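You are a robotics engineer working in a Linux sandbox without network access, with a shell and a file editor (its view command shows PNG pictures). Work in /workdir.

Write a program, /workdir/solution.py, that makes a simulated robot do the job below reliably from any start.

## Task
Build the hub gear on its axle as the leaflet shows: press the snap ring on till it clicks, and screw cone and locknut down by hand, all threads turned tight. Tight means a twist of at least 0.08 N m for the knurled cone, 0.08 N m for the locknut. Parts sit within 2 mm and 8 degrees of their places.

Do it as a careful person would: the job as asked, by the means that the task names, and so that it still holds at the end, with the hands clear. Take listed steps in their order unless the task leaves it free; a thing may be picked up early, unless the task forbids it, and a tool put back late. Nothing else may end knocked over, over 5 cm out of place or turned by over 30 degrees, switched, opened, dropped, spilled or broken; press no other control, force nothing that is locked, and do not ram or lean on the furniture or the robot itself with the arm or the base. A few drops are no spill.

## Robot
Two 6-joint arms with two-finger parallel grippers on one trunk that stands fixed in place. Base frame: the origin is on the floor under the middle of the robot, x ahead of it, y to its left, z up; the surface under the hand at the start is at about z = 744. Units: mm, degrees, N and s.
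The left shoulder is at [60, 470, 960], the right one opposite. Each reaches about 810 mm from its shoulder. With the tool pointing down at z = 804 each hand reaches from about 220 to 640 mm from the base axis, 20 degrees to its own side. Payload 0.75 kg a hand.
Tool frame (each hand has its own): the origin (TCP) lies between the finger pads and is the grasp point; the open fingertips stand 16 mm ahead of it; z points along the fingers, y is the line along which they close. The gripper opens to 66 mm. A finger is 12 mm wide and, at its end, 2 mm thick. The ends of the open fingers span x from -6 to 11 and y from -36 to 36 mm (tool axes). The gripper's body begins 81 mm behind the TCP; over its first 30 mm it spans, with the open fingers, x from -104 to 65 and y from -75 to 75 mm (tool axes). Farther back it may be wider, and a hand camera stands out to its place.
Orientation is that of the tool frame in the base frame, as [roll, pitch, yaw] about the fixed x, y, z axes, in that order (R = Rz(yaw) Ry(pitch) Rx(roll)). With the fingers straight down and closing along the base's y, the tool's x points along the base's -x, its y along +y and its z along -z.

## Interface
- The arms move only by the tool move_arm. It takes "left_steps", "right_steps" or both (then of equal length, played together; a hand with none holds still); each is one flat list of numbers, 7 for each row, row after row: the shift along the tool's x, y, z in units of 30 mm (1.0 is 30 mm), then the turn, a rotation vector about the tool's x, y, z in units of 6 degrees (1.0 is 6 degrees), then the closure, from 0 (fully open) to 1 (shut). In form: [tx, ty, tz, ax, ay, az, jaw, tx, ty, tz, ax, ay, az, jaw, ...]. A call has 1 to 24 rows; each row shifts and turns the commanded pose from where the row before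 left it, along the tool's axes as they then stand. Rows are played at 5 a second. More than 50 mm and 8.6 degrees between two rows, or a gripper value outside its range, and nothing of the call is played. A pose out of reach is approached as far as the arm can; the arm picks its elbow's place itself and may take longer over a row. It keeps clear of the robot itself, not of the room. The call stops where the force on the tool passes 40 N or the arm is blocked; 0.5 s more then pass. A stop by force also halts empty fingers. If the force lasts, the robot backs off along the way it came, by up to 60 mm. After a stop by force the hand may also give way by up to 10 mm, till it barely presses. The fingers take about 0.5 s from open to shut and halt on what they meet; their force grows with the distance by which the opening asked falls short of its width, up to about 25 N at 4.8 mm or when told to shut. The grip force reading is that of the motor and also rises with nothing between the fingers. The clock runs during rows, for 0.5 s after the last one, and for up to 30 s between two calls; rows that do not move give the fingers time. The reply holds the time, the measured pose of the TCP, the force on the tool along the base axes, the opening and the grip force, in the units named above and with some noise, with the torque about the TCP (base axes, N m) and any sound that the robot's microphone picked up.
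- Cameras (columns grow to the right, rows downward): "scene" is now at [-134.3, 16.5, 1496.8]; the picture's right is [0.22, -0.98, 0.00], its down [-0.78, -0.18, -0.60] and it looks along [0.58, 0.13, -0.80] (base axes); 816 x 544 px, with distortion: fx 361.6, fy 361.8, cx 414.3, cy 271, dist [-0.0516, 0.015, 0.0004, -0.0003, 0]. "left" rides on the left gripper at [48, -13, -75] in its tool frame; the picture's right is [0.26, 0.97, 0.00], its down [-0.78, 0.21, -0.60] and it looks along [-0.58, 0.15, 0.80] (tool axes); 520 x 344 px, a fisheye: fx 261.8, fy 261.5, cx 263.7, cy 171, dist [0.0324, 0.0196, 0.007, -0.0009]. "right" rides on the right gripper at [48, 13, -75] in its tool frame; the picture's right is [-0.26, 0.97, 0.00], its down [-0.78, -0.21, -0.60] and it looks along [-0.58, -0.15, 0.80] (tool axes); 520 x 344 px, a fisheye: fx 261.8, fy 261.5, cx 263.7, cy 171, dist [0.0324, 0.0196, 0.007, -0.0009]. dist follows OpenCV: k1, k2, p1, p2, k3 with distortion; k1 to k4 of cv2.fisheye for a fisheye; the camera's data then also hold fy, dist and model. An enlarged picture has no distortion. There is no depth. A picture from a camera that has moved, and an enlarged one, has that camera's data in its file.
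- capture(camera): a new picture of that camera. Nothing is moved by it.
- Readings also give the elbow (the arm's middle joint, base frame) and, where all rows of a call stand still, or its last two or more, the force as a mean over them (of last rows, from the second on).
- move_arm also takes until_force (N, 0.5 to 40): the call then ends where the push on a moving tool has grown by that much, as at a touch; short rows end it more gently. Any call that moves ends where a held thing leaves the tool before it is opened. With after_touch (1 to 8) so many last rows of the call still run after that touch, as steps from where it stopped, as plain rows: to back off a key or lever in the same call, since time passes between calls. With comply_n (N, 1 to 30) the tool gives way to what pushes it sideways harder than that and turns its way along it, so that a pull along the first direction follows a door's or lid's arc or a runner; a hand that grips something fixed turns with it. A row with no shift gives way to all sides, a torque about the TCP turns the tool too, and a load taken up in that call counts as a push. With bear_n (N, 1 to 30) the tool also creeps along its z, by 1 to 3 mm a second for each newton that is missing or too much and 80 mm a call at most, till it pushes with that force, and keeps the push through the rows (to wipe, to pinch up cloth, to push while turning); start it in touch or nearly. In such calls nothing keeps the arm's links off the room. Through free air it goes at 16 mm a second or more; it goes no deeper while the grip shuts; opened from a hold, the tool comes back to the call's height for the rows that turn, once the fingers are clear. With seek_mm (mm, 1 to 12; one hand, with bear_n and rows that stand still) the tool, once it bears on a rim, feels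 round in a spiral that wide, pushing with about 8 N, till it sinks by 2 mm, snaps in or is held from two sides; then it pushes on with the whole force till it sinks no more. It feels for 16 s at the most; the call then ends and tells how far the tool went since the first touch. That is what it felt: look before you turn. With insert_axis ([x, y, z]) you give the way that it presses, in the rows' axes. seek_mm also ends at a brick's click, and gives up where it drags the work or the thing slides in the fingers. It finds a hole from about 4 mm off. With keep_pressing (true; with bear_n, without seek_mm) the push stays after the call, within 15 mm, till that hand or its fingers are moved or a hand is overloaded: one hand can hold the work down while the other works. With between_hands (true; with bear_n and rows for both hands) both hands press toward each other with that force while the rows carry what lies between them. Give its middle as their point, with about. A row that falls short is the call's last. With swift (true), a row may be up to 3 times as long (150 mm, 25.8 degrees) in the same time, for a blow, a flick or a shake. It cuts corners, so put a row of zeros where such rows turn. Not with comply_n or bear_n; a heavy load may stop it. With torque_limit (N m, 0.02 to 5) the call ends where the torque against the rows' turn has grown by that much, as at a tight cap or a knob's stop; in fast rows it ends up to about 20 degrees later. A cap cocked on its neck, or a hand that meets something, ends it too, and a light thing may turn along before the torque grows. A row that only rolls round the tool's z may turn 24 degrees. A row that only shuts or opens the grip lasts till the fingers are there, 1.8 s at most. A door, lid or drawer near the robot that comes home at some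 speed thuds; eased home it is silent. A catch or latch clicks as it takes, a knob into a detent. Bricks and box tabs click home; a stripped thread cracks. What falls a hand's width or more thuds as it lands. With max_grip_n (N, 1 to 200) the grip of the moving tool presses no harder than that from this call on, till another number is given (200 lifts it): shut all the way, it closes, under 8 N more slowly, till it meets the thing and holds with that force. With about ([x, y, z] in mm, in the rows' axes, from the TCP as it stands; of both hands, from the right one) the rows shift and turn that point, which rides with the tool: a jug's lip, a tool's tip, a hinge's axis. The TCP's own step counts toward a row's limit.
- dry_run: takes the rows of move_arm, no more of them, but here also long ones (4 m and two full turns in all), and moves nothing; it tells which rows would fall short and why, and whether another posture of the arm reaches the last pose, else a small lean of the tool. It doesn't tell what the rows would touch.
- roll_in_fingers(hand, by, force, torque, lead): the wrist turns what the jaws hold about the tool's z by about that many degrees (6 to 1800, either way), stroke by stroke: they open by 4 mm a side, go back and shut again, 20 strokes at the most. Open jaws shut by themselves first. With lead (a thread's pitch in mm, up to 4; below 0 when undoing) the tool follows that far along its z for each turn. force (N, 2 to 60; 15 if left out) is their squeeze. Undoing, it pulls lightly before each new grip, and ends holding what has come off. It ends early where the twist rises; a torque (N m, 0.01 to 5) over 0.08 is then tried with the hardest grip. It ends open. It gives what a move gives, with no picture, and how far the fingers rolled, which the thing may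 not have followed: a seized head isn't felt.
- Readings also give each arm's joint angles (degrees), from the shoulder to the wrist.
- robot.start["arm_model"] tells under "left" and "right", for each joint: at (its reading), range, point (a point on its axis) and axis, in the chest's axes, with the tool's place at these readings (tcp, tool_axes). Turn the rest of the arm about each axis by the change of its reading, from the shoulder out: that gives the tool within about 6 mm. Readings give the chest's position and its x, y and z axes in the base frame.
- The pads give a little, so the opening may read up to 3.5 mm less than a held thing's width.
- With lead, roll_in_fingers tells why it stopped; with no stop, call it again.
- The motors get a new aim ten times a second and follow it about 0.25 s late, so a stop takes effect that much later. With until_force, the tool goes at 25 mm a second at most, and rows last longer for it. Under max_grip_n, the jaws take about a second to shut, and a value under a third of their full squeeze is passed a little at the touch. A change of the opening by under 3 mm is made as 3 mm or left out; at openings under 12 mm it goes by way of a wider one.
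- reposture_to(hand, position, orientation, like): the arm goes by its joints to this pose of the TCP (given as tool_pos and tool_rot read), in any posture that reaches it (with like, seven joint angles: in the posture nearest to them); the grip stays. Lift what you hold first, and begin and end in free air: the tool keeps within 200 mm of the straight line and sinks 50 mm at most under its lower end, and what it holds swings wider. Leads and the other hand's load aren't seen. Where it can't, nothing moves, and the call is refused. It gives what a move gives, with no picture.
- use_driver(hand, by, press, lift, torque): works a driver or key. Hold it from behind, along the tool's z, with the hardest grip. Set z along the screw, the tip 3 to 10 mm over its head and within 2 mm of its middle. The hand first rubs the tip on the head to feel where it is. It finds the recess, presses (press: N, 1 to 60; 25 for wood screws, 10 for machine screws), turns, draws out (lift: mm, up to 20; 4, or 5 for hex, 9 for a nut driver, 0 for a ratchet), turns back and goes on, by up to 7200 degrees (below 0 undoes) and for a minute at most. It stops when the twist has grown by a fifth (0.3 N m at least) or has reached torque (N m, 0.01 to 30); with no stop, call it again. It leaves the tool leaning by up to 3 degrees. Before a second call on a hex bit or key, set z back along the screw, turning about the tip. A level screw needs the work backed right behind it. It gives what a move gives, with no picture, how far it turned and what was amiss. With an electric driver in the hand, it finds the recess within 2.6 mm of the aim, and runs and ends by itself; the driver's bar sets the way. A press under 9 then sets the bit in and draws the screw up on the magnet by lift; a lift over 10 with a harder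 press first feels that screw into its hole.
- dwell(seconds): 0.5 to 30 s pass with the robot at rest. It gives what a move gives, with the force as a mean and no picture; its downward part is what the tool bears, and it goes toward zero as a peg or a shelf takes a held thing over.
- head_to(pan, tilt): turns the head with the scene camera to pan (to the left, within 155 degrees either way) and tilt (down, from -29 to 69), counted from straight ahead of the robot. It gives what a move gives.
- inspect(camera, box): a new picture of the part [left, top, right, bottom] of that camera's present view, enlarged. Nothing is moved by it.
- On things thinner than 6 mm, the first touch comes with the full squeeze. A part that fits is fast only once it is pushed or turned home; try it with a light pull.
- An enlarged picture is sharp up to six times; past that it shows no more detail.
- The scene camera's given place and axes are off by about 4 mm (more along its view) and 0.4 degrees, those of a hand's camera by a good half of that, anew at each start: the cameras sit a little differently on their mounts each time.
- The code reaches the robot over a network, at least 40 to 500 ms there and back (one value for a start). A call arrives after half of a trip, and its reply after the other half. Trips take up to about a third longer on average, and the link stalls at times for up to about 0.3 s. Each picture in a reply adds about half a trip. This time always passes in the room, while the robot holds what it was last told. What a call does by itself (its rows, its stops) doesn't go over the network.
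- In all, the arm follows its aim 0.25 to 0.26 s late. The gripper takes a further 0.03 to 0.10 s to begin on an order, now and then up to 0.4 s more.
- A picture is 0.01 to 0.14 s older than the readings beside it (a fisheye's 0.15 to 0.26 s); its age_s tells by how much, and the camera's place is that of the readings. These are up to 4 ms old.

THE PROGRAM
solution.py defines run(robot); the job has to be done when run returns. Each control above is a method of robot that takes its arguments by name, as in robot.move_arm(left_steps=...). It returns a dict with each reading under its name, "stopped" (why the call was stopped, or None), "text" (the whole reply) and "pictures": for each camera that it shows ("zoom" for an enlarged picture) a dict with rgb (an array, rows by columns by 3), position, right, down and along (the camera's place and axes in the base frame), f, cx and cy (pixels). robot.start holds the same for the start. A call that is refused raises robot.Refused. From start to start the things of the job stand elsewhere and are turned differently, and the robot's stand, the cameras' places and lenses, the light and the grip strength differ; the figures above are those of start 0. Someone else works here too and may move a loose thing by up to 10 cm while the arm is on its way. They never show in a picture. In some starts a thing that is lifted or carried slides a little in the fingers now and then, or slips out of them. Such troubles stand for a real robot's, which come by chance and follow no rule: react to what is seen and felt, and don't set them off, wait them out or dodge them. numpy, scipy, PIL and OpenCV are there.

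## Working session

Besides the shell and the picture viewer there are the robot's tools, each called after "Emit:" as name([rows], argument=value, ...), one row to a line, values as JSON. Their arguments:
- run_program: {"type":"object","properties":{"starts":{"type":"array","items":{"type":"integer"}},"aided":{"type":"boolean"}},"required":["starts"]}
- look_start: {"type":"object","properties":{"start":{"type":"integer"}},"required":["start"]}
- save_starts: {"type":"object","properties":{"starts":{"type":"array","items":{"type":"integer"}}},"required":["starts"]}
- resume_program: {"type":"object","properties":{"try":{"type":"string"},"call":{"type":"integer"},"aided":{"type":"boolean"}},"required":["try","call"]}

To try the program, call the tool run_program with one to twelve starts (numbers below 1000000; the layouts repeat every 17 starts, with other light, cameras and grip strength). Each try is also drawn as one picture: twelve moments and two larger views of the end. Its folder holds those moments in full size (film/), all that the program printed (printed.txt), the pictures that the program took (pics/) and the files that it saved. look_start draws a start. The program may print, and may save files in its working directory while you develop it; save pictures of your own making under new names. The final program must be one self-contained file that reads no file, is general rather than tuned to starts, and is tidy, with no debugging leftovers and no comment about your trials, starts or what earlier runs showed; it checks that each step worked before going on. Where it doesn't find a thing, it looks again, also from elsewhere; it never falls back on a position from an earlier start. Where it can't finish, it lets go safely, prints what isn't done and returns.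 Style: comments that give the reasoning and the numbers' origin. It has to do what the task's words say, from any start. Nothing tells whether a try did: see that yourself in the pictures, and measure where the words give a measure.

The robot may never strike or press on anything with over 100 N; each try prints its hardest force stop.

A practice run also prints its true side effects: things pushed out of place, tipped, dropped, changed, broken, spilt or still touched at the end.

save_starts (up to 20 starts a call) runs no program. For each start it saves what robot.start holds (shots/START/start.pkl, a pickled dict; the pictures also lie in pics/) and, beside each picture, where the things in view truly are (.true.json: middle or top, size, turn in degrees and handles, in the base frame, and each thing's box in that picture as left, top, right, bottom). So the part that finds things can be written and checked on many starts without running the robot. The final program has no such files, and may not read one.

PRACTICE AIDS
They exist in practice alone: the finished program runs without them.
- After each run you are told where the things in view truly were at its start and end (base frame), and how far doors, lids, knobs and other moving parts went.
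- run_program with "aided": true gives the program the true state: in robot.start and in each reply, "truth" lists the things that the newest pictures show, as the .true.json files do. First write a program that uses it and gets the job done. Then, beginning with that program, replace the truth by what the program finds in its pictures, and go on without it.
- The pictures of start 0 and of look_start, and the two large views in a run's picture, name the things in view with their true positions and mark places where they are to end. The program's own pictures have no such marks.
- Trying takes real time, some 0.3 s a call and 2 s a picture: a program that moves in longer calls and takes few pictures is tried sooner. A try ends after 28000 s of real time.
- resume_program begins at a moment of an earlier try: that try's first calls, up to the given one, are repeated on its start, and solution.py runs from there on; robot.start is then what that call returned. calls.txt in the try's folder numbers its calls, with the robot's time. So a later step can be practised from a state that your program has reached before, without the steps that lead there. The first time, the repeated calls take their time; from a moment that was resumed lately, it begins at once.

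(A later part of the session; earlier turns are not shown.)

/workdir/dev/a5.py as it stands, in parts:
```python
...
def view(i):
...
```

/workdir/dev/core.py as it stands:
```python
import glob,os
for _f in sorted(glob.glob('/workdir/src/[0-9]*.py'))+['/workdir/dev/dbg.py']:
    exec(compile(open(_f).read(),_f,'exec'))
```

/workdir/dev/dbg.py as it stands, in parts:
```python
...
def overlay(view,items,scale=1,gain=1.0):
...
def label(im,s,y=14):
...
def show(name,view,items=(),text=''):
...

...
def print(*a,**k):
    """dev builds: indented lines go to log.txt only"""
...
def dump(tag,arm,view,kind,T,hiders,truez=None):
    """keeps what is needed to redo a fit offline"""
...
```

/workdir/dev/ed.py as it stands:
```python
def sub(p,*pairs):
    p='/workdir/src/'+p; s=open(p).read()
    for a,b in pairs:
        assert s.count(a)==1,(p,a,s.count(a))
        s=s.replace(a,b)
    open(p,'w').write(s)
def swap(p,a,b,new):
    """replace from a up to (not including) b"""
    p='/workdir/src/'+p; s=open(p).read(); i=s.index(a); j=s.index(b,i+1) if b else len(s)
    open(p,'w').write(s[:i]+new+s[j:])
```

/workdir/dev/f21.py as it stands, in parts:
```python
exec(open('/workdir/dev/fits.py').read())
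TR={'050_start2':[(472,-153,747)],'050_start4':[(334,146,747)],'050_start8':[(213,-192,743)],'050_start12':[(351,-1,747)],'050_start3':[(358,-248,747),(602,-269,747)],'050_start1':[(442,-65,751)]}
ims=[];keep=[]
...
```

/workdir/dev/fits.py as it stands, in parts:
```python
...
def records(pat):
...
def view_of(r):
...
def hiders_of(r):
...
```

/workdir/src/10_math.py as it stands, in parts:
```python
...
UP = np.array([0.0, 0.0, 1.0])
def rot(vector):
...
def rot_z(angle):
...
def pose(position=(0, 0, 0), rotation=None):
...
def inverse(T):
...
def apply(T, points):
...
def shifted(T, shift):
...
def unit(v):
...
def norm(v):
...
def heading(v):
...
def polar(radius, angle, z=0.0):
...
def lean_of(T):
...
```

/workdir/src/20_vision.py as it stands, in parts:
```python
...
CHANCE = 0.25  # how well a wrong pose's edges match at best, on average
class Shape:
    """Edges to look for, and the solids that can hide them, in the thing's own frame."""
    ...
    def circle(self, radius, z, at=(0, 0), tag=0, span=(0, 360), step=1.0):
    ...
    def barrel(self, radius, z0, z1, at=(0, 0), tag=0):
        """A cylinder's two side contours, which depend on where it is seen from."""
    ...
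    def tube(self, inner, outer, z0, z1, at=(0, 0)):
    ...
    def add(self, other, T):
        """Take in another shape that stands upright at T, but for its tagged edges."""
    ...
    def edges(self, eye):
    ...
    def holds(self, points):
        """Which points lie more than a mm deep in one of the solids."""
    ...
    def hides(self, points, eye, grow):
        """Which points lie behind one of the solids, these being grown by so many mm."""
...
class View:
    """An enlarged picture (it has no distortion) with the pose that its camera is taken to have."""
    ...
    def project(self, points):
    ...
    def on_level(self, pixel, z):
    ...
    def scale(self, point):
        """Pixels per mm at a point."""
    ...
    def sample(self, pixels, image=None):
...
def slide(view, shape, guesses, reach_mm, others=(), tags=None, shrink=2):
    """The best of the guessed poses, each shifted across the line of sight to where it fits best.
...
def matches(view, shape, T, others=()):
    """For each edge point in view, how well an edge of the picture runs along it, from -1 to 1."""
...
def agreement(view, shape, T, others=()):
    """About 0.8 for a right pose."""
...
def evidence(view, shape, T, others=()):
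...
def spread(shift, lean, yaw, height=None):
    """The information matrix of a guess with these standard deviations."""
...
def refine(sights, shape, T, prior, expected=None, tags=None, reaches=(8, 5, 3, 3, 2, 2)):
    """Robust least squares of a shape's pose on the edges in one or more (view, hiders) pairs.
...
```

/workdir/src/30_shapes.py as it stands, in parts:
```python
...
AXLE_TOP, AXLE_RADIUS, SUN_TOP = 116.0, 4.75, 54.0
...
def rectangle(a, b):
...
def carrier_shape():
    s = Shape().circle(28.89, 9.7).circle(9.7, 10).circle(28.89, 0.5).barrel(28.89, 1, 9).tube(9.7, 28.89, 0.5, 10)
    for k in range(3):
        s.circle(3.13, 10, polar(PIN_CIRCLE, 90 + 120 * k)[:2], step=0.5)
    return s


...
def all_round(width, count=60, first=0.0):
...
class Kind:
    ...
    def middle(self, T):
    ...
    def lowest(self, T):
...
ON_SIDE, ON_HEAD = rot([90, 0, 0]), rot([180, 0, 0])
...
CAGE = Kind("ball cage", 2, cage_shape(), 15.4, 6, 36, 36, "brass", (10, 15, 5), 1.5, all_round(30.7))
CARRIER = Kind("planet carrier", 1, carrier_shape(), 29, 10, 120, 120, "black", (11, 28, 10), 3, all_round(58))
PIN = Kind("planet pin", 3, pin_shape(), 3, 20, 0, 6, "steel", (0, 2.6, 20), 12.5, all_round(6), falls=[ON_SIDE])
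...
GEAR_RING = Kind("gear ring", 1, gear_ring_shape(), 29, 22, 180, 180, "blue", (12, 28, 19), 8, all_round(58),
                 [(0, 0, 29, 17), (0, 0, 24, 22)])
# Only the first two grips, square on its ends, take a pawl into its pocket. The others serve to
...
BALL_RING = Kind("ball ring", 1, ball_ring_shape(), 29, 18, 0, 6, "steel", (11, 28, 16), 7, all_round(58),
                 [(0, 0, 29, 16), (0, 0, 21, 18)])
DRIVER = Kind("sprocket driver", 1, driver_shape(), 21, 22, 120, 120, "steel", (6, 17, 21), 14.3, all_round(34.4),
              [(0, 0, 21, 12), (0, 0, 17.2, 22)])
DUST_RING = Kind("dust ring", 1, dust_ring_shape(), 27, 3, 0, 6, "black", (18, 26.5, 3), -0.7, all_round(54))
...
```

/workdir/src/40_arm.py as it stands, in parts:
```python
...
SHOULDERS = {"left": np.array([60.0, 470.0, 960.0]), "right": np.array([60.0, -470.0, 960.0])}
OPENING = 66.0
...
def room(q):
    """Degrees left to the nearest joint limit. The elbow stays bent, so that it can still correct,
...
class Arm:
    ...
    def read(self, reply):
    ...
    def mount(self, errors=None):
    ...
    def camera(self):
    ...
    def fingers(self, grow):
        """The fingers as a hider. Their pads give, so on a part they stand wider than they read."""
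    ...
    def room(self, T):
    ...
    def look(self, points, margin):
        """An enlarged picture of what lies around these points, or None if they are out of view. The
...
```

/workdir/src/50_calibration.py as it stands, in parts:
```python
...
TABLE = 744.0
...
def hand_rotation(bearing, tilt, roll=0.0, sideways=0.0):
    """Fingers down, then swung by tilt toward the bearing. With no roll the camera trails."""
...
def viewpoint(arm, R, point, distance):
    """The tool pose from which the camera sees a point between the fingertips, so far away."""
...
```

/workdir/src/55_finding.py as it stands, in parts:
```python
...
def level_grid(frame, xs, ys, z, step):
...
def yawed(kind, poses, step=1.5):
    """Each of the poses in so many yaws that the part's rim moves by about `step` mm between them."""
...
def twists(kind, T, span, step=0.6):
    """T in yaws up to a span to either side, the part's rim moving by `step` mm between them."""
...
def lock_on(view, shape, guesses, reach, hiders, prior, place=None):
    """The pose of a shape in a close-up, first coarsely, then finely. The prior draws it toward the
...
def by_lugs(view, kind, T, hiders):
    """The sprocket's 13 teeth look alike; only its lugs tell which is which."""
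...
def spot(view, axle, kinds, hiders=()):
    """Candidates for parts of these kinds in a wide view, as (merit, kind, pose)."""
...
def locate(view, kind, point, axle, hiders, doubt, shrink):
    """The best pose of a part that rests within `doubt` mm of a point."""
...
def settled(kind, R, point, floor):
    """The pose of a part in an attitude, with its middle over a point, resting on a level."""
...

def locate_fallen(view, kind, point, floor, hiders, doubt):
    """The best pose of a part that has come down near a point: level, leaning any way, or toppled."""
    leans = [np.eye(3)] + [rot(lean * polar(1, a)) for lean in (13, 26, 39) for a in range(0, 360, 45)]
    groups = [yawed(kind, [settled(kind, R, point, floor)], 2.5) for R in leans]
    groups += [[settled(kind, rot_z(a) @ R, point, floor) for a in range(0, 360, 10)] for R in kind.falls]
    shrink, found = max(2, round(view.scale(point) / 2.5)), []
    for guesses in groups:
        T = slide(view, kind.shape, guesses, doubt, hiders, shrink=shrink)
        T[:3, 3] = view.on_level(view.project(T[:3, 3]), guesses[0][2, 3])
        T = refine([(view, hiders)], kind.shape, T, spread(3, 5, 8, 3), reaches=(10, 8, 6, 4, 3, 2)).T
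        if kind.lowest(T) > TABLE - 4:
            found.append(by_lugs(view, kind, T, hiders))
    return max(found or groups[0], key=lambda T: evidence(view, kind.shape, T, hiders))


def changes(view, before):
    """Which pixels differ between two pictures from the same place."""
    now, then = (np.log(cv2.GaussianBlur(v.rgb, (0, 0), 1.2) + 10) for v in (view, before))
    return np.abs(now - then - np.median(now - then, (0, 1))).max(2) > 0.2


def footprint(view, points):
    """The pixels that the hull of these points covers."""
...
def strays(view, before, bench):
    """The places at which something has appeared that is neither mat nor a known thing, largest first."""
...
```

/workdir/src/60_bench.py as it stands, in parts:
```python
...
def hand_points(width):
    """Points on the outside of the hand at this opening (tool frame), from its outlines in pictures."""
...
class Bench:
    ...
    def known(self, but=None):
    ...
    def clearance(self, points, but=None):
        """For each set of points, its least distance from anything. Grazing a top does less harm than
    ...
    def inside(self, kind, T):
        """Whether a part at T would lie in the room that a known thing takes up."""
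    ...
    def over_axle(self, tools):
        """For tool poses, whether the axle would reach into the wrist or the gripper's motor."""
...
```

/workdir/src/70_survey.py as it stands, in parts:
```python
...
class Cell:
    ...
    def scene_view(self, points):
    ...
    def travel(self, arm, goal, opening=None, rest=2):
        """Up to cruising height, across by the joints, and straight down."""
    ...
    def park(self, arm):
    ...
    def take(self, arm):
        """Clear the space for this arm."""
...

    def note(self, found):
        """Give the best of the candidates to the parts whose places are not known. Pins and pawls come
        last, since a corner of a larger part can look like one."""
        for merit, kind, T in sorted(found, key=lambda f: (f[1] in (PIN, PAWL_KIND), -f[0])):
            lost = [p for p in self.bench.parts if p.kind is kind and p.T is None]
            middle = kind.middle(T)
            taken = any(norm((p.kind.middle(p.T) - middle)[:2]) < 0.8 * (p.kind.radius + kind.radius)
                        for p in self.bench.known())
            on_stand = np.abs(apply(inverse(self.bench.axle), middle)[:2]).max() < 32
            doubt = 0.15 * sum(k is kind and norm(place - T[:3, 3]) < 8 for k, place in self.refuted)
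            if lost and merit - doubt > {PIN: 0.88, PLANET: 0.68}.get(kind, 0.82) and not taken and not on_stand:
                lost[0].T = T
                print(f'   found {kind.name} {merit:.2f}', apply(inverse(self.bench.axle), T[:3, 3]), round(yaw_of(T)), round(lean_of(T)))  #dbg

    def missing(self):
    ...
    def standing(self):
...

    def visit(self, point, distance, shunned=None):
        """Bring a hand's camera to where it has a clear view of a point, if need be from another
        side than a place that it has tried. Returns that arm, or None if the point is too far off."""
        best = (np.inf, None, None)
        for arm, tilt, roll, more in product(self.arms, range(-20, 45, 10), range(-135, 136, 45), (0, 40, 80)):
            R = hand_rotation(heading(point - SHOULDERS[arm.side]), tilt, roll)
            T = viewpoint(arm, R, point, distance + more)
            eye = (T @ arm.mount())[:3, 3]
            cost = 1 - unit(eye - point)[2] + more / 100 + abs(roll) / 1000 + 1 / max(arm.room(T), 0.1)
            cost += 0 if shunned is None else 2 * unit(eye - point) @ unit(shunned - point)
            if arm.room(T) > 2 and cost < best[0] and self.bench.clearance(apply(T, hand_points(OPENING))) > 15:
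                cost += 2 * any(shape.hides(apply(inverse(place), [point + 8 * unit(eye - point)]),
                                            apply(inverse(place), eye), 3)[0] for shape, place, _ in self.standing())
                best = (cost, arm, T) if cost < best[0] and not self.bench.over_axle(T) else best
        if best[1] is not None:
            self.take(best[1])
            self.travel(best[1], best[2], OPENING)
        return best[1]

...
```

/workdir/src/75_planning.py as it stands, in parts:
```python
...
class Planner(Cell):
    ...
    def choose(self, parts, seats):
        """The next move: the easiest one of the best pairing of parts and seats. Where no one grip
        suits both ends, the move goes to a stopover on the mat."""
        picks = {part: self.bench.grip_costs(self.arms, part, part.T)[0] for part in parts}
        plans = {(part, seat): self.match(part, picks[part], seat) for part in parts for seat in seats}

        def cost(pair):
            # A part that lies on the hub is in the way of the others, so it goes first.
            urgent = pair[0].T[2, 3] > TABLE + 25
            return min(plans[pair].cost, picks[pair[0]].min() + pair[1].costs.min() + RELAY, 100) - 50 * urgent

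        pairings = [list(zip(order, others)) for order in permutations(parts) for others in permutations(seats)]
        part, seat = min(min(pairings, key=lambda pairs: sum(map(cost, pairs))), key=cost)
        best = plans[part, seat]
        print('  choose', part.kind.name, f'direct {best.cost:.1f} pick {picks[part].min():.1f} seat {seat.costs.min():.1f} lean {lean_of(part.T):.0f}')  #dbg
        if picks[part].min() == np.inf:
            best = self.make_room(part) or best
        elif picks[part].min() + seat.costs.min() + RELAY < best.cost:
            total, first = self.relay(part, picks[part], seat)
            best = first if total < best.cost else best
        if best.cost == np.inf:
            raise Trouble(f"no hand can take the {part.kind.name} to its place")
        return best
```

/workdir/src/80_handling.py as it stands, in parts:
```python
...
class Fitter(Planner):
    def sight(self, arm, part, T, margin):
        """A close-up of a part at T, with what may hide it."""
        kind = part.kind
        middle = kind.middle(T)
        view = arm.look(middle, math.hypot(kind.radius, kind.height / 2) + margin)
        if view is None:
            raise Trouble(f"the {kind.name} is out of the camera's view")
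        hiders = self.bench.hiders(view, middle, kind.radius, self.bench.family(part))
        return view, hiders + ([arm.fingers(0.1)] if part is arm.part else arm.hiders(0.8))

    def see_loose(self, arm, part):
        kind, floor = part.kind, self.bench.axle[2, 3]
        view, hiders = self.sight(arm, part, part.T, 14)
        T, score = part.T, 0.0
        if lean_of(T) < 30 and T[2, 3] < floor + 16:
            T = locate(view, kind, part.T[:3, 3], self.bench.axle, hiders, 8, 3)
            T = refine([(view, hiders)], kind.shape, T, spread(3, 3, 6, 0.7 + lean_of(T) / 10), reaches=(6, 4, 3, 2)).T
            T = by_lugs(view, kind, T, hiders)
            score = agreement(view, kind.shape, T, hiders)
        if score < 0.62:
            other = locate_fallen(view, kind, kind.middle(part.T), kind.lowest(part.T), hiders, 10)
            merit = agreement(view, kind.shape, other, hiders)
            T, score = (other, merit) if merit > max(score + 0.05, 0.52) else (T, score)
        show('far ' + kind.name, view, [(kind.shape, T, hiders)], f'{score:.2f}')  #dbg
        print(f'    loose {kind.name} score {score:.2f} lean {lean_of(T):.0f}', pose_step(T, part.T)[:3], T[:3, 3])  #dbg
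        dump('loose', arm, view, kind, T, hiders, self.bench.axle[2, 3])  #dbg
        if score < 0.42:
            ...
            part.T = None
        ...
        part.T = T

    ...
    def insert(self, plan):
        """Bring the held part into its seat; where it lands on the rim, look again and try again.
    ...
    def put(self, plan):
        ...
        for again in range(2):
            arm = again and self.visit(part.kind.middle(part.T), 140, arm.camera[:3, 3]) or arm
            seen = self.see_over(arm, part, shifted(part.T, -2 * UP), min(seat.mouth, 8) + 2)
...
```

View /tmp/m.png

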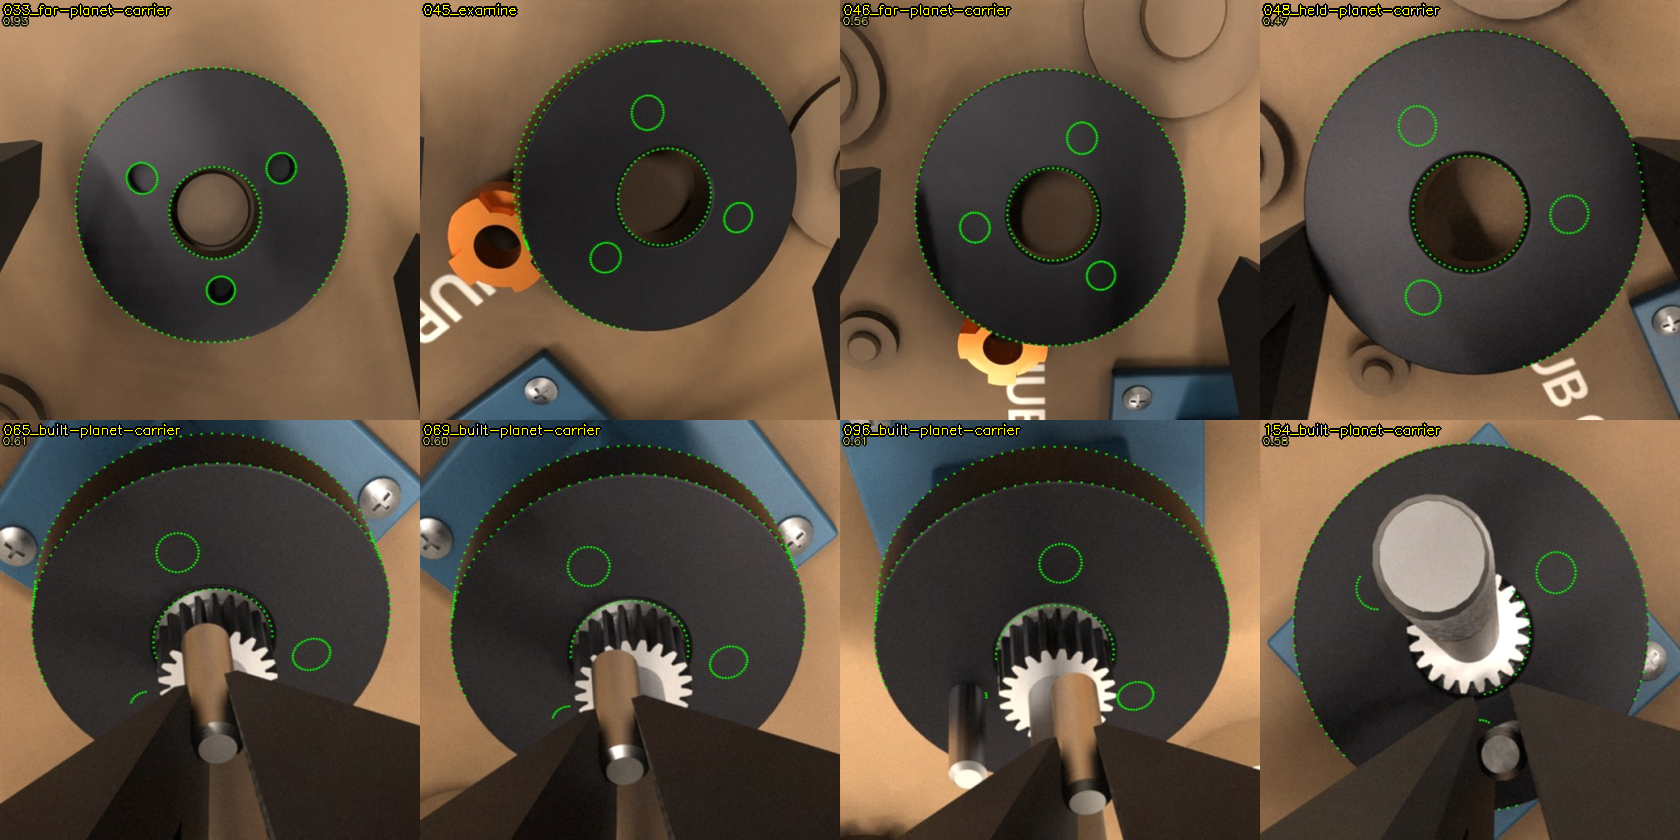

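```bash
cd /workdir; cat > dev/f22.py <<'E'
exec(open('/workdir/dev/fits.py').read())
def lying_pin(view, point, reach, step):
    best=(-1,None)
    for yaw in np.arange(0,180,12*step):
        grid=level_grid(pose(point,rot_z(yaw)),*[(-reach-16,reach+16)]*2,0,step)
        blue=cv2.blur(np.log(view.sample(view.project(grid),view.rgb)[...,2]+10),(round(4/step)|1,round(6/step)|1))
        def patches(*places): return np.array([np.roll(blue,(round(u/step),round(v/step)),(0,1)) for u,v in places])
        on,off=patches((-6,0),(0,0),(6,0)),patches((-6,5),(6,5),(-6,-5),(6,-5),(13,0),(-13,0))
        response=(on.mean(0)+on.min(0)-off.mean(0)-off.max(0))/2*(np.linalg.norm(grid-point,axis=2)<reach)
        cell=np.unravel_index(response.argmax(),response.shape)
        if response[cell]>best[0]: best=(response[cell],settled(PIN,rot_z(yaw+90)@ON_SIDE,grid[cell],point[2]-3))
    return best
TR={'050_start2':[(472,-153,747)],'050_start4':[(334,146,747)],'050_start12':[(351,-1,747)],'050_start3':[(358,-248,747)]}
ims=[];neg=[]
import time
for run,ts in TR.items():
    seen=set()
    for r in records(run):
        if r['tag'] not in('examine','loose'): continue
        m=r['K'].middle(r['T']) if r['tag']=='loose' else r['T'][:3,3]
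        if m[2]>765: continue
        v=view_of(r); key=tuple((r['camera'][:3,3]/8).round())
        if key in seen: continue
        seen.add(key)
        t0=time.time(); s,T=lying_pin(v,np.array([m[0],m[1],747.]),14,0.4); dt=time.time()-t0
        d=min(norm((PIN.middle(T)-t)[:2]) for t in ts) if T is not None else 99
        if d<8 and s>0.2:
            print(run,r['n'],r['tag'],round(s,2),PIN.middle(T),round(heading(T[:3,2])%180),round(agreement(v,PIN.shape,T),2),round(dt,2))
            ims.append(label(overlay(v,[(PIN.shape,T)]),f"{run[4:]} {r['n']} {s:.2f}"))
        else: neg.append((s,run,r['n'],v,T))
neg.sort(key=lambda n:-n[0]); print([round(n[0],2) for n in neg])
ims=ims[:15]+[label(overlay(v,[(PIN.shape,T)]),f"NEG {run[4:]} {n} {s:.2f}") for s,run,n,v,T in neg[:6]]
cv2.imwrite('/tmp/m.png',grid(ims,7,270))
E
python3 dev/f22.py
```

```text
050_start2 26 examine 0.85 [ 469.31 -151.62  747.  ] 154 0.3 0.06
050_start4 40 loose 0.6 [335.61 145.79 747.  ] 48 0.29 0.06
050_start4 45 examine 0.77 [336.69 146.92 747.  ] 48 0.12 0.06
050_start12 16 examine 0.7 [349.74  -1.4  747.  ] 72 0.17 0.06
050_start12 44 loose 0.75 [348.81   0.17 747.  ] 72 0.18 0.06
050_start12 54 loose 0.72 [351.29   2.1  747.  ] 72 0.16 0.06
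050_start12 61 loose 0.72 [348.94  -0.   747.  ] 72 0.2 0.06
050_start12 78 loose 0.71 [351.48   2.18 747.  ] 72 0.14 0.06
050_start3 53 loose 0.61 [ 358.46 -249.75  747.  ] 134 0.18 0.06
050_start3 57 examine 0.7 [ 358.22 -250.13  747.  ] 134 0.46 0.06
050_start3 156 examine 0.69 [ 358.5  -249.85  747.  ] 134 0.45 0.06
[np.float32(0.77), np.float32(0.77), np.float32(0.75), np.float32(0.64), np.float32(0.61), np.float32(0.6), np.float32(0.59), np.float32(0.58), np.float32(0.55), np.float32(0.54), np.float32(0.53), np.float32(0.49), np.float32(0.42), np.float32(0.41), np.float32(0.38), np.float32(0.38), np.float32(0.38), np.float32(0.36), np.float32(0.36), np.float32(0.36), np.float32(0.3), np.float32(0.3), np.float32(0.28), np.float32(0.27), np.float32(0.27), np.float32(0.27), np.float32(0.26), np.float32(0.26), np.float32(0.26), np.float32(0.25), np.float32(0.22), np.float32(0.22), np.float32(0.21), np.float32(0.2), np.float32(0.2), np.float32(0.2), np.float32(0.2), np.float32(0.19), np.float32(0.19), np.float32(0.19), np.float32(0.19), np.float32(0.19), np.float32(0.18), np.float32(0.18), np.float32(0.18), np.float32(0.17), np.float32(0.17), np.float32(0.17), np.float32(0.17), np.float32(0.17), np.float32(0.17), np.float32(0.16), np.float32(0.16), np.float32(0.16), np.float32(0.16), np.float32(0.16), np.float32(0.16), np.float32(0.15), np.float32(0.15), np.float32(0.15), np.float32(0.15), np.float32(0.15), np.float32(0.15), np.float32(0.14), np.float32(0.14), np.float32(0.14), np.float32(0.14), np.float32(0.14), np.float32(0.14), np.float32(0.13), np.float32(0.13), np.float32(0.13), np.float32(0.13), np.float32(0.13), np.float32(0.13), np.float32(0.12), np.float32(0.12), np.float32(0.12), np.float32(0.12), np.float32(0.12), np.float32(0.12), np.float32(0.11), np.float32(0.11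), np.float32(0.11), np.float32(0.1), np.float32(0.09), np.float32(0.08), np.float32(0.08), np.float32(0.07), np.float32(0.06), np.float32(0.05), np.float32(0.05), np.float32(0.05), np.float32(0.04), np.float32(0.02), np.float32(0.02), np.float32(-0.0)]
```

View /tmp/m.png

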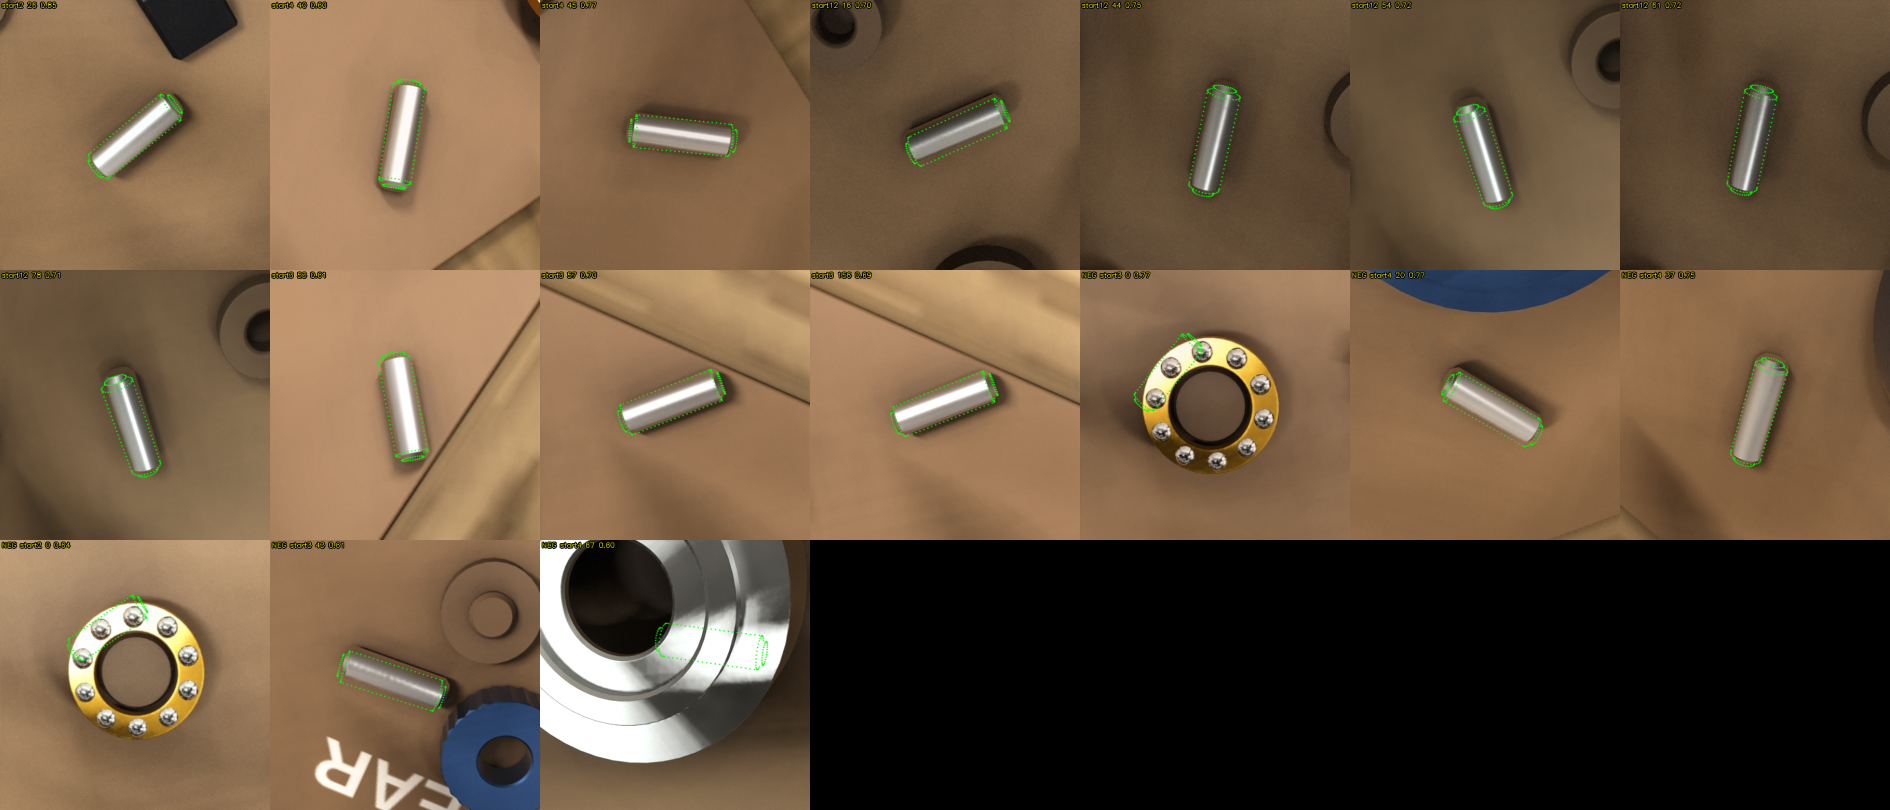

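```bash
cd /workdir; for s in 4 3; do awk '/RESULT dropped planet pin/{f=1} f' runs/050_start$s/log.txt | grep -E "RESULT|Trouble|pick |choose|loose|held|shut|attempt|sink|NOT SEATED|examine \[.*\(" | cut -c1-170 | head -42; echo; done
```

```text
RESULT dropped planet pin 4 19 [119. 145. 149.]
Trouble: dropped.
   examine [509.87  26.43 755.79] [('planet pin', 0.82, 63, 13)]
   examine [483.86  -4.6  754.67] [('ball ring', 0.75, 256, 0)]
   examine [496.94 113.09 749.81] [('planet pin', 0.6, 44, 89)]
  choose planet pin direct 5.1 pick 0.9 seat 4.2 lean 0
    loose planet pin score 0.80 lean 0 [-0.24  0.7  -0.31] [ 276.53 -104.62  745.5 ]
  pick planet pin right cost 5.1 b 300 tilt 8 turn 330 lift 1.5 slope 0
    shut: miss [ 0.78 -0.17  0.03] 
    shut: width 4.6 of 6
    held planet pin score 0.69 w 4.6 [ 0.13 -0.18  0.39  0.72  0.1  -0.08]
    held planet pin score 0.68 w 4.6 [ 0.06  0.12 -0.04 -0.36  0.13  0.07]
    sink 8:0.0 3:1.5 0:4.2 [2.86 2.53]
    attempt 0: above 4.6 lift 1.5 mouth 7
    held planet pin score 0.68 w 4.6 [-0.03  0.05  0.04 -0.18  0.02  0.06]
    sink 5:0.0 0:0.2 [-0.39  0.03]
    attempt 1: above 0.4 lift 1.5 mouth 7
    held planet pin score 0.75 w 4.6 [-0.02  0.44 -0.16 -1.19 -0.34  0.23]
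  choose planet pin direct 7.2 pick 4.2 seat 3.0 lean 13
    loose planet pin score 0.80 lean 0 [-3.78 -1.02 -0.57] [510.51  26.24 745.12]
  pick planet pin right cost 7.6 b 48 tilt 26 turn 222 lift 3.0 slope 0
    shut: miss [ 0.76 -0.18  1.34] 
    shut: width 4.6 of 6
    held planet pin score 0.69 w 4.6 [ 0.84  0.29 -0.41 -1.04  0.04  0.34]
    held planet pin score 0.65 w 4.6 [ 0.23 -0.07 -0.31  0.37  0.16 -0.18]
    sink 3:0.0 -0:3.1 -2:4.3 [1.03 1.25]
    attempt 0: above 2.6 lift 3.0 mouth 7
    held planet pin score 0.73 w 4.6 [ 0.45 -0.15 -0.24  0.39  1.51 -0.32]
    sink 4:0.0 -0:-0.7 [-0.26  0.42]
    attempt 1: above -1.0 lift 3.0 mouth 7
    held planet pin score 0.63 w 4.6 [ 0.08  0.   -0.08 -0.02  0.17 -0.09]
  choose planet pin direct inf pick 2.7 seat 3.3 lean 89
    loose planet pin score 0.65 lean 89 [-0.75  0.63  1.23] [506.47 119.72 746.46]
  pick planet pin left cost 4.5 b 90 tilt -88 turn 0 lift 0.0 slope 0
    shut: miss [ 0.13 -0.06  0.52] 
    shut: width 4.8 of 6
    held planet pin score 0.70 w 4.7 [ 0.08  0.14 -0.03 -0.   -0.26 -0.01]
    held planet pin score 0.76 w 4.7 [ 0.08 -0.32 -0.07 -0.08  0.07  0.87]
    sink -0:0.0 -2:0.8 [-0.47 -0.04]
    attempt 0: above -1.7 lift 0.0 mouth 0
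  choose planet pin direct 8.6 pick 1.1 seat 3.3 lean 90
    loose planet pin score 0.00 lean 90 [0. 0. 0.] [328.78 139.57 748.85]

RESULT dropped planet pin 21 22 [-10. -18.  84.]
Trouble: dropped.
  choose planet pin direct 3.8 pick 0.8 seat 2.7 lean 1
    loose planet pin score 0.82 lean 0 [ 1.05 -0.04 -1.93] [ 514.43 -280.81  743.23]
  pick planet pin right cost 3.8 b 324 tilt 20 turn 306 lift 3.0 slope 0
    shut: miss [-0.01 -0.91  0.65] 
    shut: width 4.8 of 6
    held planet pin score 0.79 w 4.8 [ 0.5   0.19 -0.09  0.04 -0.25  0.03]
RESULT dropped planet pin 17 26 [-12. -35. 149.]
Trouble: dropped.
  choose planet pin direct 7.1 pick 3.5 seat 2.7 lean 1
    loose planet pin score 0.70 lean 1 [0.13 1.45 0.3 ] [604.15 -29.38 745.48]
  pick planet pin right cost 7.1 b 204 tilt -40 turn 252 lift 0.0 slope 0
    shut: miss [ 0.29  0.18 -0.59] 
    shut: width 4.4 of 6
    held planet pin score 0.72 w 4.4 [0.32 0.22 0.15 0.09 0.85 0.1 ]
    held planet pin score 0.65 w 4.4 [ 0.14  0.33 -0.38 -0.4  -0.05 -0.47]
    sink 10:0.0 5:2.0 3:4.3 [ 4.87 -0.05]
    attempt 0: above 7.3 lift 0.0 mouth 7
    held planet pin score 0.65 w 4.4 [-0.1  -0.15  0.35  0.19  0.1   0.14]
    sink 11:0.0 6:2.5 4:2.7 2:4.7 [5.38 1.44]
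    attempt 1: above 7.1 lift 0.0 mouth 7
    held planet pin score 0.66 w 4.4 [-0.01  0.04 -0.05 -0.05 -0.03 -0.04]
    sink 7:0.0 3:4.2 [1.92 0.98]
    attempt 2: above 6.9 lift 0.0 mouth 7
    held planet pin score 0.74 w 4.8 [-0.32 -0.28 -0.18  0.55 -1.21  0.39]
    sink 6:0.0 2:1.2 -1:1.5 -2:2.5 [-0.55  0.33]
    attempt 3: above 0.0 lift 0.0 mouth 7
    held planet pin score 0.72 w 4.8 [ 2.64 -0.64  2.13  1.64  9.73  0.63]
Trouble: no planet pin is to be seen.
   examine [ 452.86 -164.17  749.16] [('planet pin', 0.56, 39, 92)]
  choose planet pin direct inf pick 2.6 seat 4.5 lean 92
    loose planet pin score 0.66 lean 90 [ 0.73  0.39 -0.85] [ 455.38 -175.19  746.89]
  pick planet pin right cost 4.1 b 90 tilt -94 turn 0 lift 0.0 slope 0
    shut: miss [ 0.43 -0.12  0.07] 
    shut: width 4.8 of 6
    held planet pin score 0.62 w 4.8 [ 0.    0.21  0.06  0.    0.16 -0.04]
    held planet pin score 0.60 w 4.8 [-0.04  0.23  0.1   0.05  0.34 -0.69]
    sink -0:0.0 -2:0.7 [-1.15 -0.04]
    attempt 0: above -1.8 lift 0.0 mouth 0
  choose planet pin direct 9.3 pick 1.2 seat 4.5 lean 90
    loose planet pin score 0.00 lean 90 [0. 0. 0.] [ 365.   -256.78  748.17]
```

```bash
cd /workdir; cp -r src src_bak_050; cat > /tmp/e1.py <<'E'
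exec(open('/workdir/dev/ed.py').read())
swap('55_finding.py','def locate_fallen(','def changes(','''def second_best(scores):
    """One picture can deceive, so of several views it takes two to show a thing."""
    return np.sort(scores, 0)[-min(len(scores), 2)]


def bar_contrast(view, hiders, grid, step, yaws):
    """For each yaw and each point of a level grid, how much bluer a pin's footprint is there than
    all that lies around it (a log ratio)."""
    pixels, free = view.project(grid), np.ones(grid.shape[:2], bool)
    for shape, place, grow in hiders:
        back = inverse(place)
        free &= ~shape.hides(apply(back, grid.reshape(-1, 3)), apply(back, view.camera[:3, 3]), grow).reshape(free.shape)
    blue = cv2.GaussianBlur(np.log(view.sample(pixels, view.rgb)[..., 2] + 10), (0, 0), 1.1 / step)
    contrasts = []
    for yaw in yaws:
        on, off = (np.array([np.roll(blue, (rot_z(yaw)[:2, :2] @ place / step).round().astype(int), (0, 1)) for place in places])
                   for places in ([(u, 0) for u in (-7, -2.4, 2.4, 7)], [*rectangle(6, 5), (13, 0), (-13, 0)]))
        contrasts.append((on.mean(0) + on.min(0) - off.mean(0) - off.max(0)) / 2 * (free & view.inside(pixels)))
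    return contrasts


def lying_pin(sights, point, floors, doubt, step=0.4):
    """A lying pin mirrors the lamps in stripes that mislead the edges, but it shows as a bar of a
    contrast of 0.6 to 0.9. Its end toward the robot counts as its top, the easier way to stand it up."""
    best, yaws = (0.0, pose(point)), np.arange(0, 180, 12 * step)
    for floor in floors:
        middle = np.append(point[:2], floor + PIN.radius)
        grid = level_grid(pose(middle), *[(-doubt - 15, doubt + 15)] * 2, 0, step)
        contrast = second_best([bar_contrast(*sight, grid, step, yaws) for sight in sights])
        contrast *= np.linalg.norm(grid - middle, axis=2) < doubt
        k, *cell = np.unravel_index(contrast.argmax(), contrast.shape)
        if contrast.max() > best[0]:
            way = min((shoulder - point for shoulder in SHOULDERS.values()), key=norm)
            yaw = yaws[k] + 90 * np.sign(polar(1, yaws[k]) @ way)
            best = (float(contrast.max()), settled(PIN, rot_z(yaw) @ ON_SIDE, grid[tuple(cell)], floor))
    return best


def fallen_poses(view, hiders, kind, point, floors, doubt):
    """The likeliest poses of a part that has come down near a point: level, leaning any way, or toppled."""
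    leans = [np.eye(3)] + [rot(lean * polar(1, a)) for lean in (13, 26, 39) for a in range(0, 360, 45)]
    shrink, found = max(2, round(view.scale(point) / 2.5)), []
    for floor in floors:
        groups = [yawed(kind, [settled(kind, R, point, floor)], 2.5) for R in leans]
        groups += [[settled(kind, rot_z(a) @ R, point, floor) for a in range(0, 360, 10)] for R in kind.falls]
        for guesses in groups:
            T = slide(view, kind.shape, guesses, doubt, hiders, shrink=shrink)
            T[:3, 3] = view.on_level(view.project(T[:3, 3]), guesses[0][2, 3])
            T = refine([(view, hiders)], kind.shape, T, spread(3, 5, 8, 3), reaches=(10, 8, 6, 4, 3, 2)).T
            found.append(by_lugs(view, kind, T, hiders))
    return sorted(found, key=lambda T: -evidence(view, kind.shape, T, hiders))[:6]


def triangulate(sights, first, shape, T):
    """A pose that was seen in one view, moved along the line of sight to where the others see it."""
    ray = unit(T[:3, 3] - first.camera[:3, 3])
    poses = [slide(view, shape, [shifted(T, depth * ray) for depth in range(-14, 15, 2)], 1.5, hiders, shrink=3)
             for view, hiders in sights if view is not first]
    return [refine(sights, shape, other, spread(3, 8, 8), reaches=(10, 8, 6, 4, 3)).T for other in poses] or [T]


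def locate_fallen(sights, kind, point, floors, doubt, fits=lambda T: True):
    """The best pose of a fallen part in one or more (view, hiders) pairs, among those that fit in
    where they are. Returns its evidence, its agreement and the pose."""
    found = [(0.0, 0.0, pose(point))]
    levels = np.linspace(min(floors) + 3, max(floors) - 3, int(np.ptp(floors) / 13) + 1) if len(floors) > 1 else floors
    for first, hiders in sights:
        for guess in fallen_poses(first, hiders, kind, point, levels, doubt):
            for T in triangulate(sights, first, kind.shape, guess):
                # Two views disagree by some tenths of a mm, so each may shift the pose by that.
                seen = [matches(view, kind.shape, refine([(view, others)], kind.shape, T, spread(0.5, 1, 1),
                                                         reaches=(4, 3, 2)).T, others) for view, others in sights]
                found.append((sum((m - CHANCE).sum() for m in seen), second_best([m.mean() for m in seen]), T))
    if kind is PIN:
        contrast, T = lying_pin(sights, point, floors, doubt)
        found.append((110 * contrast * len(sights), contrast + 0.1, T))
    return max((f for f in found if f[1] > 0.52 and kind.lowest(f[2]) > TABLE - 8 and fits(f[2])),
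               key=lambda f: f[0], default=found[0])


''')
sub('30_shapes.py',
 ('s = Shape().circle(28.89, 9.7).circle(9.7, 10).circle(28.89, 0.5).barrel(28.89, 1, 9).tube(9.7, 28.89, 0.5, 10)',
  's = Shape().circle(28.89, 9.7).circle(9.7, 10).circle(28.89, 0.5).circle(9.7, 0.5)\n    s.barrel(28.89, 1, 9).tube(9.7, 28.89, 0.5, 10)'),
 ('(11, 28, 10), 3, all_round(58))','(11, 28, 10), 3, all_round(58),\n               falls=[ON_SIDE, ON_HEAD])'),
 ('[(0, 0, 29, 17), (0, 0, 24, 22)])','[(0, 0, 29, 17), (0, 0, 24, 22)], [ON_SIDE, ON_HEAD])'),
 ('[(0, 0, 29, 16), (0, 0, 21, 18)])','[(0, 0, 29, 16), (0, 0, 21, 18)], [ON_SIDE, ON_HEAD])'),
 ('[(0, 0, 21, 12), (0, 0, 17.2, 22)])','[(0, 0, 21, 12), (0, 0, 17.2, 22)], [ON_SIDE, ON_HEAD])'))
swap('70_survey.py','    def visit(',None,'''    def visit(self, point, distance, tried=()):
        """Bring a hand's camera to where it has a clear view of a point, some 45 degrees from the
        places that have been tried. Returns that arm, or None if the point is too far off."""
        best = (np.inf, None, None)
        for arm, tilt, roll, more in product(self.arms, range(-20, 45, 10), range(-135, 136, 45), (0, 40, 80)):
            R = hand_rotation(heading(point - SHOULDERS[arm.side]), tilt, roll)
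            T = viewpoint(arm, R, point, distance + more)
            eye = (T @ arm.mount())[:3, 3]
            cost = 1 - unit(eye - point)[2] + more / 100 + abs(roll) / 1000 + 1 / max(arm.room(T), 0.1)
            cost += sum(5 * max(unit(eye - point) @ unit(other - point) - 0.7, 0) for other in tried)
            if arm.room(T) > 2 and cost < best[0] and self.bench.clearance(apply(T, hand_points(OPENING))) > 15:
                cost += 2 * any(shape.hides(apply(inverse(place), [point + 8 * unit(eye - point)]),
                                            apply(inverse(place), eye), 3)[0] for shape, place, _ in self.standing())
                best = (cost, arm, T) if cost < best[0] and not self.bench.over_axle(T) else best
        if best[1] is not None:
            self.take(best[1])
            self.travel(best[1], best[2], OPENING)
        return best[1]

    def examine(self, point, floors, doubt, looks=2):
        """Look from several sides for a missing part, in any attitude, on these levels around a point."""
        bench, sights, found = self.bench, [], []
        size = doubt + max(math.hypot(kind.radius, kind.height / 2) for kind in self.missing())
        for _ in range(looks):
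            arm = self.visit(point, 120 + size / 2, [view.camera[:3, 3] for view, _ in sights])
            view = arm and arm.look(point, size)
            if view is not None:
                sights.append((view, bench.hiders(view, point, size) + [arm.fingers(1)]))
                dump('examine', arm, view, self.missing()[0], pose(point), sights[-1][1], (floors, doubt, [k.name for k in self.missing()]))  #dbg
        for kind in self.missing() if sights else ():
            # What is wide enough to go over the axle can also stay hanging on it.
            hangs = [bench.axle[2, 3] + AXLE_TOP - 8] * (looks > 2 and kind.radius > 9.5)
            found.append((*locate_fallen(sights, kind, point, [*floors, *hangs], doubt, lambda T: not bench.inside(kind, T)), kind))
        print('   examine', point, [(k.name, round(e), round(s, 2), round(lean_of(T)), k.middle(T).round()) for e, s, T, k in found if s])  #dbg
        for view, hiders in sights: show('examine', view, [(k.shape, T, hiders) for e, s, T, k in found if s])  #dbg
        _, score, T, kind = max(found, key=lambda f: f[0], default=[0] * 4)
        if score:
            next(p for p in bench.parts if p.kind is kind and p.T is None).T = T

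    def sweep(self):
        """Go over the mat and its borders with the hands' cameras, for what the head does not see.
        Returns the places where something may lie that has toppled, the likeliest first."""
        bench, hints = self.bench, []
        for x, y in product((-160, -20, 110), (0, 140, -140)):
            point = apply(bench.axle, [x, y, 0])
            arm = self.missing() and self.visit(point, 270)
            view = arm and arm.look([point + polar(130, a) for a in range(0, 360, 45)], 1)
            if view:
                hiders = self.standing() + [arm.fingers(2)]
                found = spot(view, bench.axle, self.missing(), hiders)
                self.note(found)
                if PIN in self.missing():
                    contrast, T = lying_pin([(view, hiders)], point, [point[2]], 140, 1.0)
                    found.append((2 * contrast, PIN, T))
                hints += [(merit, kind.middle(T)) for merit, kind, T in found if merit > 0.55 and not self.taken(kind, T)]
                show('search', view, [(p.kind.shape, p.T) for p in bench.known()])  #dbg
        return [place for _, place in sorted(hints, key=lambda hint: -hint[0])[:8]]

    def survey(self):
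        """Find the parts that are missing or have moved: first from the head, then with the hands."""
        bench, floor = self.bench, self.bench.axle[2, 3]
        for arm in self.arms:
            self.park(arm)
        boxes = [(x - 20, y, 122, 142) for x, y in rectangle(85, 105)] + [(-20, 0, 300, 450)]
        views = [self.scene_view(apply(bench.axle, [[x + a, y + b, 5] for a, b in rectangle(*half)])) for x, y, *half in boxes]
        pairs, self.first_views = list(zip(views, self.first_views)), self.first_views or views
        places = []
        for view, before in pairs[:4]:
            changed = changes(view, before)
            for part in bench.known():
                patch = changed[footprint(view, apply(part.T, part.kind.rims))]
                if not part.built and patch.size > 40 and patch.mean() > 0.25:
                    places.append(part.kind.middle(part.T))
                    part.T = None
        lost = [p for p in bench.parts if p.T is None]
        print('   lost', [p.kind.name for p in lost])  #dbg
        self.note([found for view in views[:4] for found in spot(view, bench.axle, self.missing(), self.standing())])
        # What has moved may have fallen, so the head's guess only tells where to look.
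        for part in lost:
            if pairs and part.T is not None:
                places.insert(0, part.kind.middle(part.T))
                part.T = None
        for view, before in pairs: show('change', View(dict(rgb=view.rgb * (0.5 + 0.5 * changes(view, before)[..., None]), f=1, cx=0, cy=0), np.eye(4)))  #dbg
        examined = []

        def search(places):
            for place in places:
                near = examined + [p.kind.middle(p.T) for p in lost if p.T is not None]
                if self.missing() and all(norm((place - other)[:2]) > 11 for other in near) and place[2] < floor + 30:
                    examined.append(place)
                    self.examine(place, floor + np.array([-4, 0, 4]), 14)  # the table, the mat, or a peg

        search(places)
        # The hub is a likely place, as parts are held over it the longest.
        top = max([floor + 30] + [p.T[2, 3] + p.kind.height for p in bench.known() if p.built])
        if pairs and self.missing():
            self.examine(apply(bench.axle, [0, 0, top - floor]), np.arange(top, top - 22, -2), 32, 3)
        search([place for view, before in pairs for place in strays(view, before, bench)[:4]])
        search(self.sweep())
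        print('   missing', [k.name for k in self.missing()])  #dbg


''')
sub('70_survey.py',
 ('''            middle = kind.middle(T)
            taken = any(norm((p.kind.middle(p.T) - middle)[:2]) < 0.8 * (p.kind.radius + kind.radius)
                        for p in self.bench.known())
            on_stand = np.abs(apply(inverse(self.bench.axle), middle)[:2]).max() < 32
''','''            on_stand = np.abs(apply(inverse(self.bench.axle), kind.middle(T))[:2]).max() < 32
'''),('and not taken and not on_stand','and not self.taken(kind, T) and not on_stand'),
 ('    def note(self, found):','''    def taken(self, kind, T):
        return any(norm((p.kind.middle(p.T) - kind.middle(T))[:2]) < 0.8 * (p.kind.radius + kind.radius)
                   for p in self.bench.known())

    def note(self, found):'''))
swap('80_handling.py','        T, score = part.T, 0.0','        show(\'far \'','''        if lean_of(part.T) < 30 and part.T[2, 3] < floor + 16:
            T = locate(view, kind, part.T[:3, 3], self.bench.axle, hiders, 8, 3)
            T = refine([(view, hiders)], kind.shape, T, spread(3, 3, 6, 0.7 + lean_of(T) / 10), reaches=(6, 4, 3, 2)).T
            T = by_lugs(view, kind, T, hiders)
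        else:
            T = lock_on(view, kind.shape, twists(kind, part.T, 4), 2, hiders, spread(1, 1.5, 3, 0.7))
        score = agreement(view, kind.shape, T, hiders)
        if kind is PIN and lean_of(T) > 75:
            score, T = lying_pin([(view, hiders)], kind.middle(part.T), [kind.middle(part.T)[2] - kind.radius], 12)
        elif score < 0.62:
            _, merit, other = locate_fallen([(view, hiders)], kind, kind.middle(part.T), [kind.lowest(part.T)], 10)
            T, score = (other, merit) if merit > score + 0.05 else (T, score)
''')
sub('80_handling.py',('140, arm.camera[:3, 3])','140, [arm.camera[:3, 3]])'))
sub('75_planning.py',('''        if best.cost == np.inf:
            raise''','''        if best.cost == np.inf:
            part.T = None  # it may have been seen wrongly
            raise'''))
E
python3 /tmp/e1.py; python3 dev/build.py; cat dev/core.py | head -20; grep -n "^TABLE" src/*
```

```text
2440 lines
import glob,os
for _f in sorted(glob.glob('/workdir/src/[0-9]*.py'))+['/workdir/dev/dbg.py']:
    exec(compile(open(_f).read(),_f,'exec'))
src/50_calibration.py:6:TABLE = 744.0
```

```bash
cd /workdir; cat > /tmp/e2.py <<'E'
exec(open('/workdir/dev/ed.py').read())
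sub('80_handling.py',('''kind.radius], 12)
''','''kind.radius], 12)
            T = T if T[:3, 2] @ part.T[:3, 2] > 0 else T @ pose([0, 0, kind.height], ON_HEAD)
'''))
E
python3 /tmp/e2.py; cat > dev/f23.py <<'E'
exec(open('/workdir/dev/fits.py').read())
import time
ims=[]
for run in sys.argv[1:]:
    groups={}
    for r in records(run):
        if r['tag']=='examine' and r['T'][2,3]>770:
            key=(r['kind'],round(r['T'][2,3]/4)); g=groups.setdefault(key,{})
            g[tuple((r['camera'][:3,3]/15).round())]=r
    for key,g in groups.items():
        rs=list(g.values())[-3:]
        if len(rs)<2: continue
        sights=[(view_of(r),hiders_of(r)) for r in rs]; K=rs[0]['K']; p=rs[0]['T'][:3,3]; t0=time.time()
        floors=list(np.arange(p[2],p[2]-22,-2))+[744+108]*(K.radius>9.5)
        def fits(T):
            pts=apply(T,K.shape.edges(1e4*UP)[0])
            return not any(s.holds(apply(inverse(P),pts)).mean()>0.2 or s is K.shape and norm((P-T)[:3,3])<4 for s,P,g in sights[0][1][:-1])
        e,s,T=locate_fallen(sights,K,p,floors,32,fits)
        print(run,key,len(rs),round(e),round(s,2),K.middle(T).round(),round(lean_of(T)),'bar',round(lying_pin(sights,p,floors,32)[0],2) if K is PIN else '',round(time.time()-t0),flush=True)
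        for v,h in sights: ims.append(label(overlay(v,[(K.shape,T,h)]*bool(s)),f'{run[4:]} {K.name} {s:.2f}'))
        if len(rs)<3: ims.append(ims[-1]*0)
cv2.imwrite(f'/tmp/m_{sys.argv[1]}.png',grid(ims,6,320))
E
(timeout 550 python3 dev/f23.py 050_start5 050_start10 050_start2 049_start42 &  timeout 550 python3 dev/f23.py 050_start8 050_start3 050_start12 050_start4 049_start37; wait)
```

```text
050_start8 ('planet pin', 198) 3 0 0.0 [ 427. -130.  801.] 0 bar 0.27 21
050_start8 ('planet pin', 201) 3 28 0.53 [ 418. -140.  796.] 40 bar 0.32 24
050_start3 ('planet pin', 198) 3 341 1.13 [ 519. -142.  791.] 90 bar 1.03 21
050_start3 ('planet pin', 200) 3 157 0.57 [ 531. -142.  805.] 90 bar 0.47 25
050_start3 ('planet pin', 201) 3 31 0.66 [ 525. -120.  782.] 6 bar 0.34 25
050_start12 ('planet pin', 198) 3 20 0.54 [ 473. -141.  787.] 26 bar 0.22 23
050_start12 ('planet pin', 201) 2 43 0.56 [ 477. -143.  786.] 34 bar 0.34 17
050_start5 ('gear ring', 201) 3 -5 0.52 [508. -21. 866.] 16 bar  182
050_start4 ('planet pin', 201) 3 0 0.0 [385. -29. 813.] 0 bar 0.33 27
050_start2 ('planet pin', 198) 3 23 0.59 [471. -66. 783.] 11 bar 0.2 15
```

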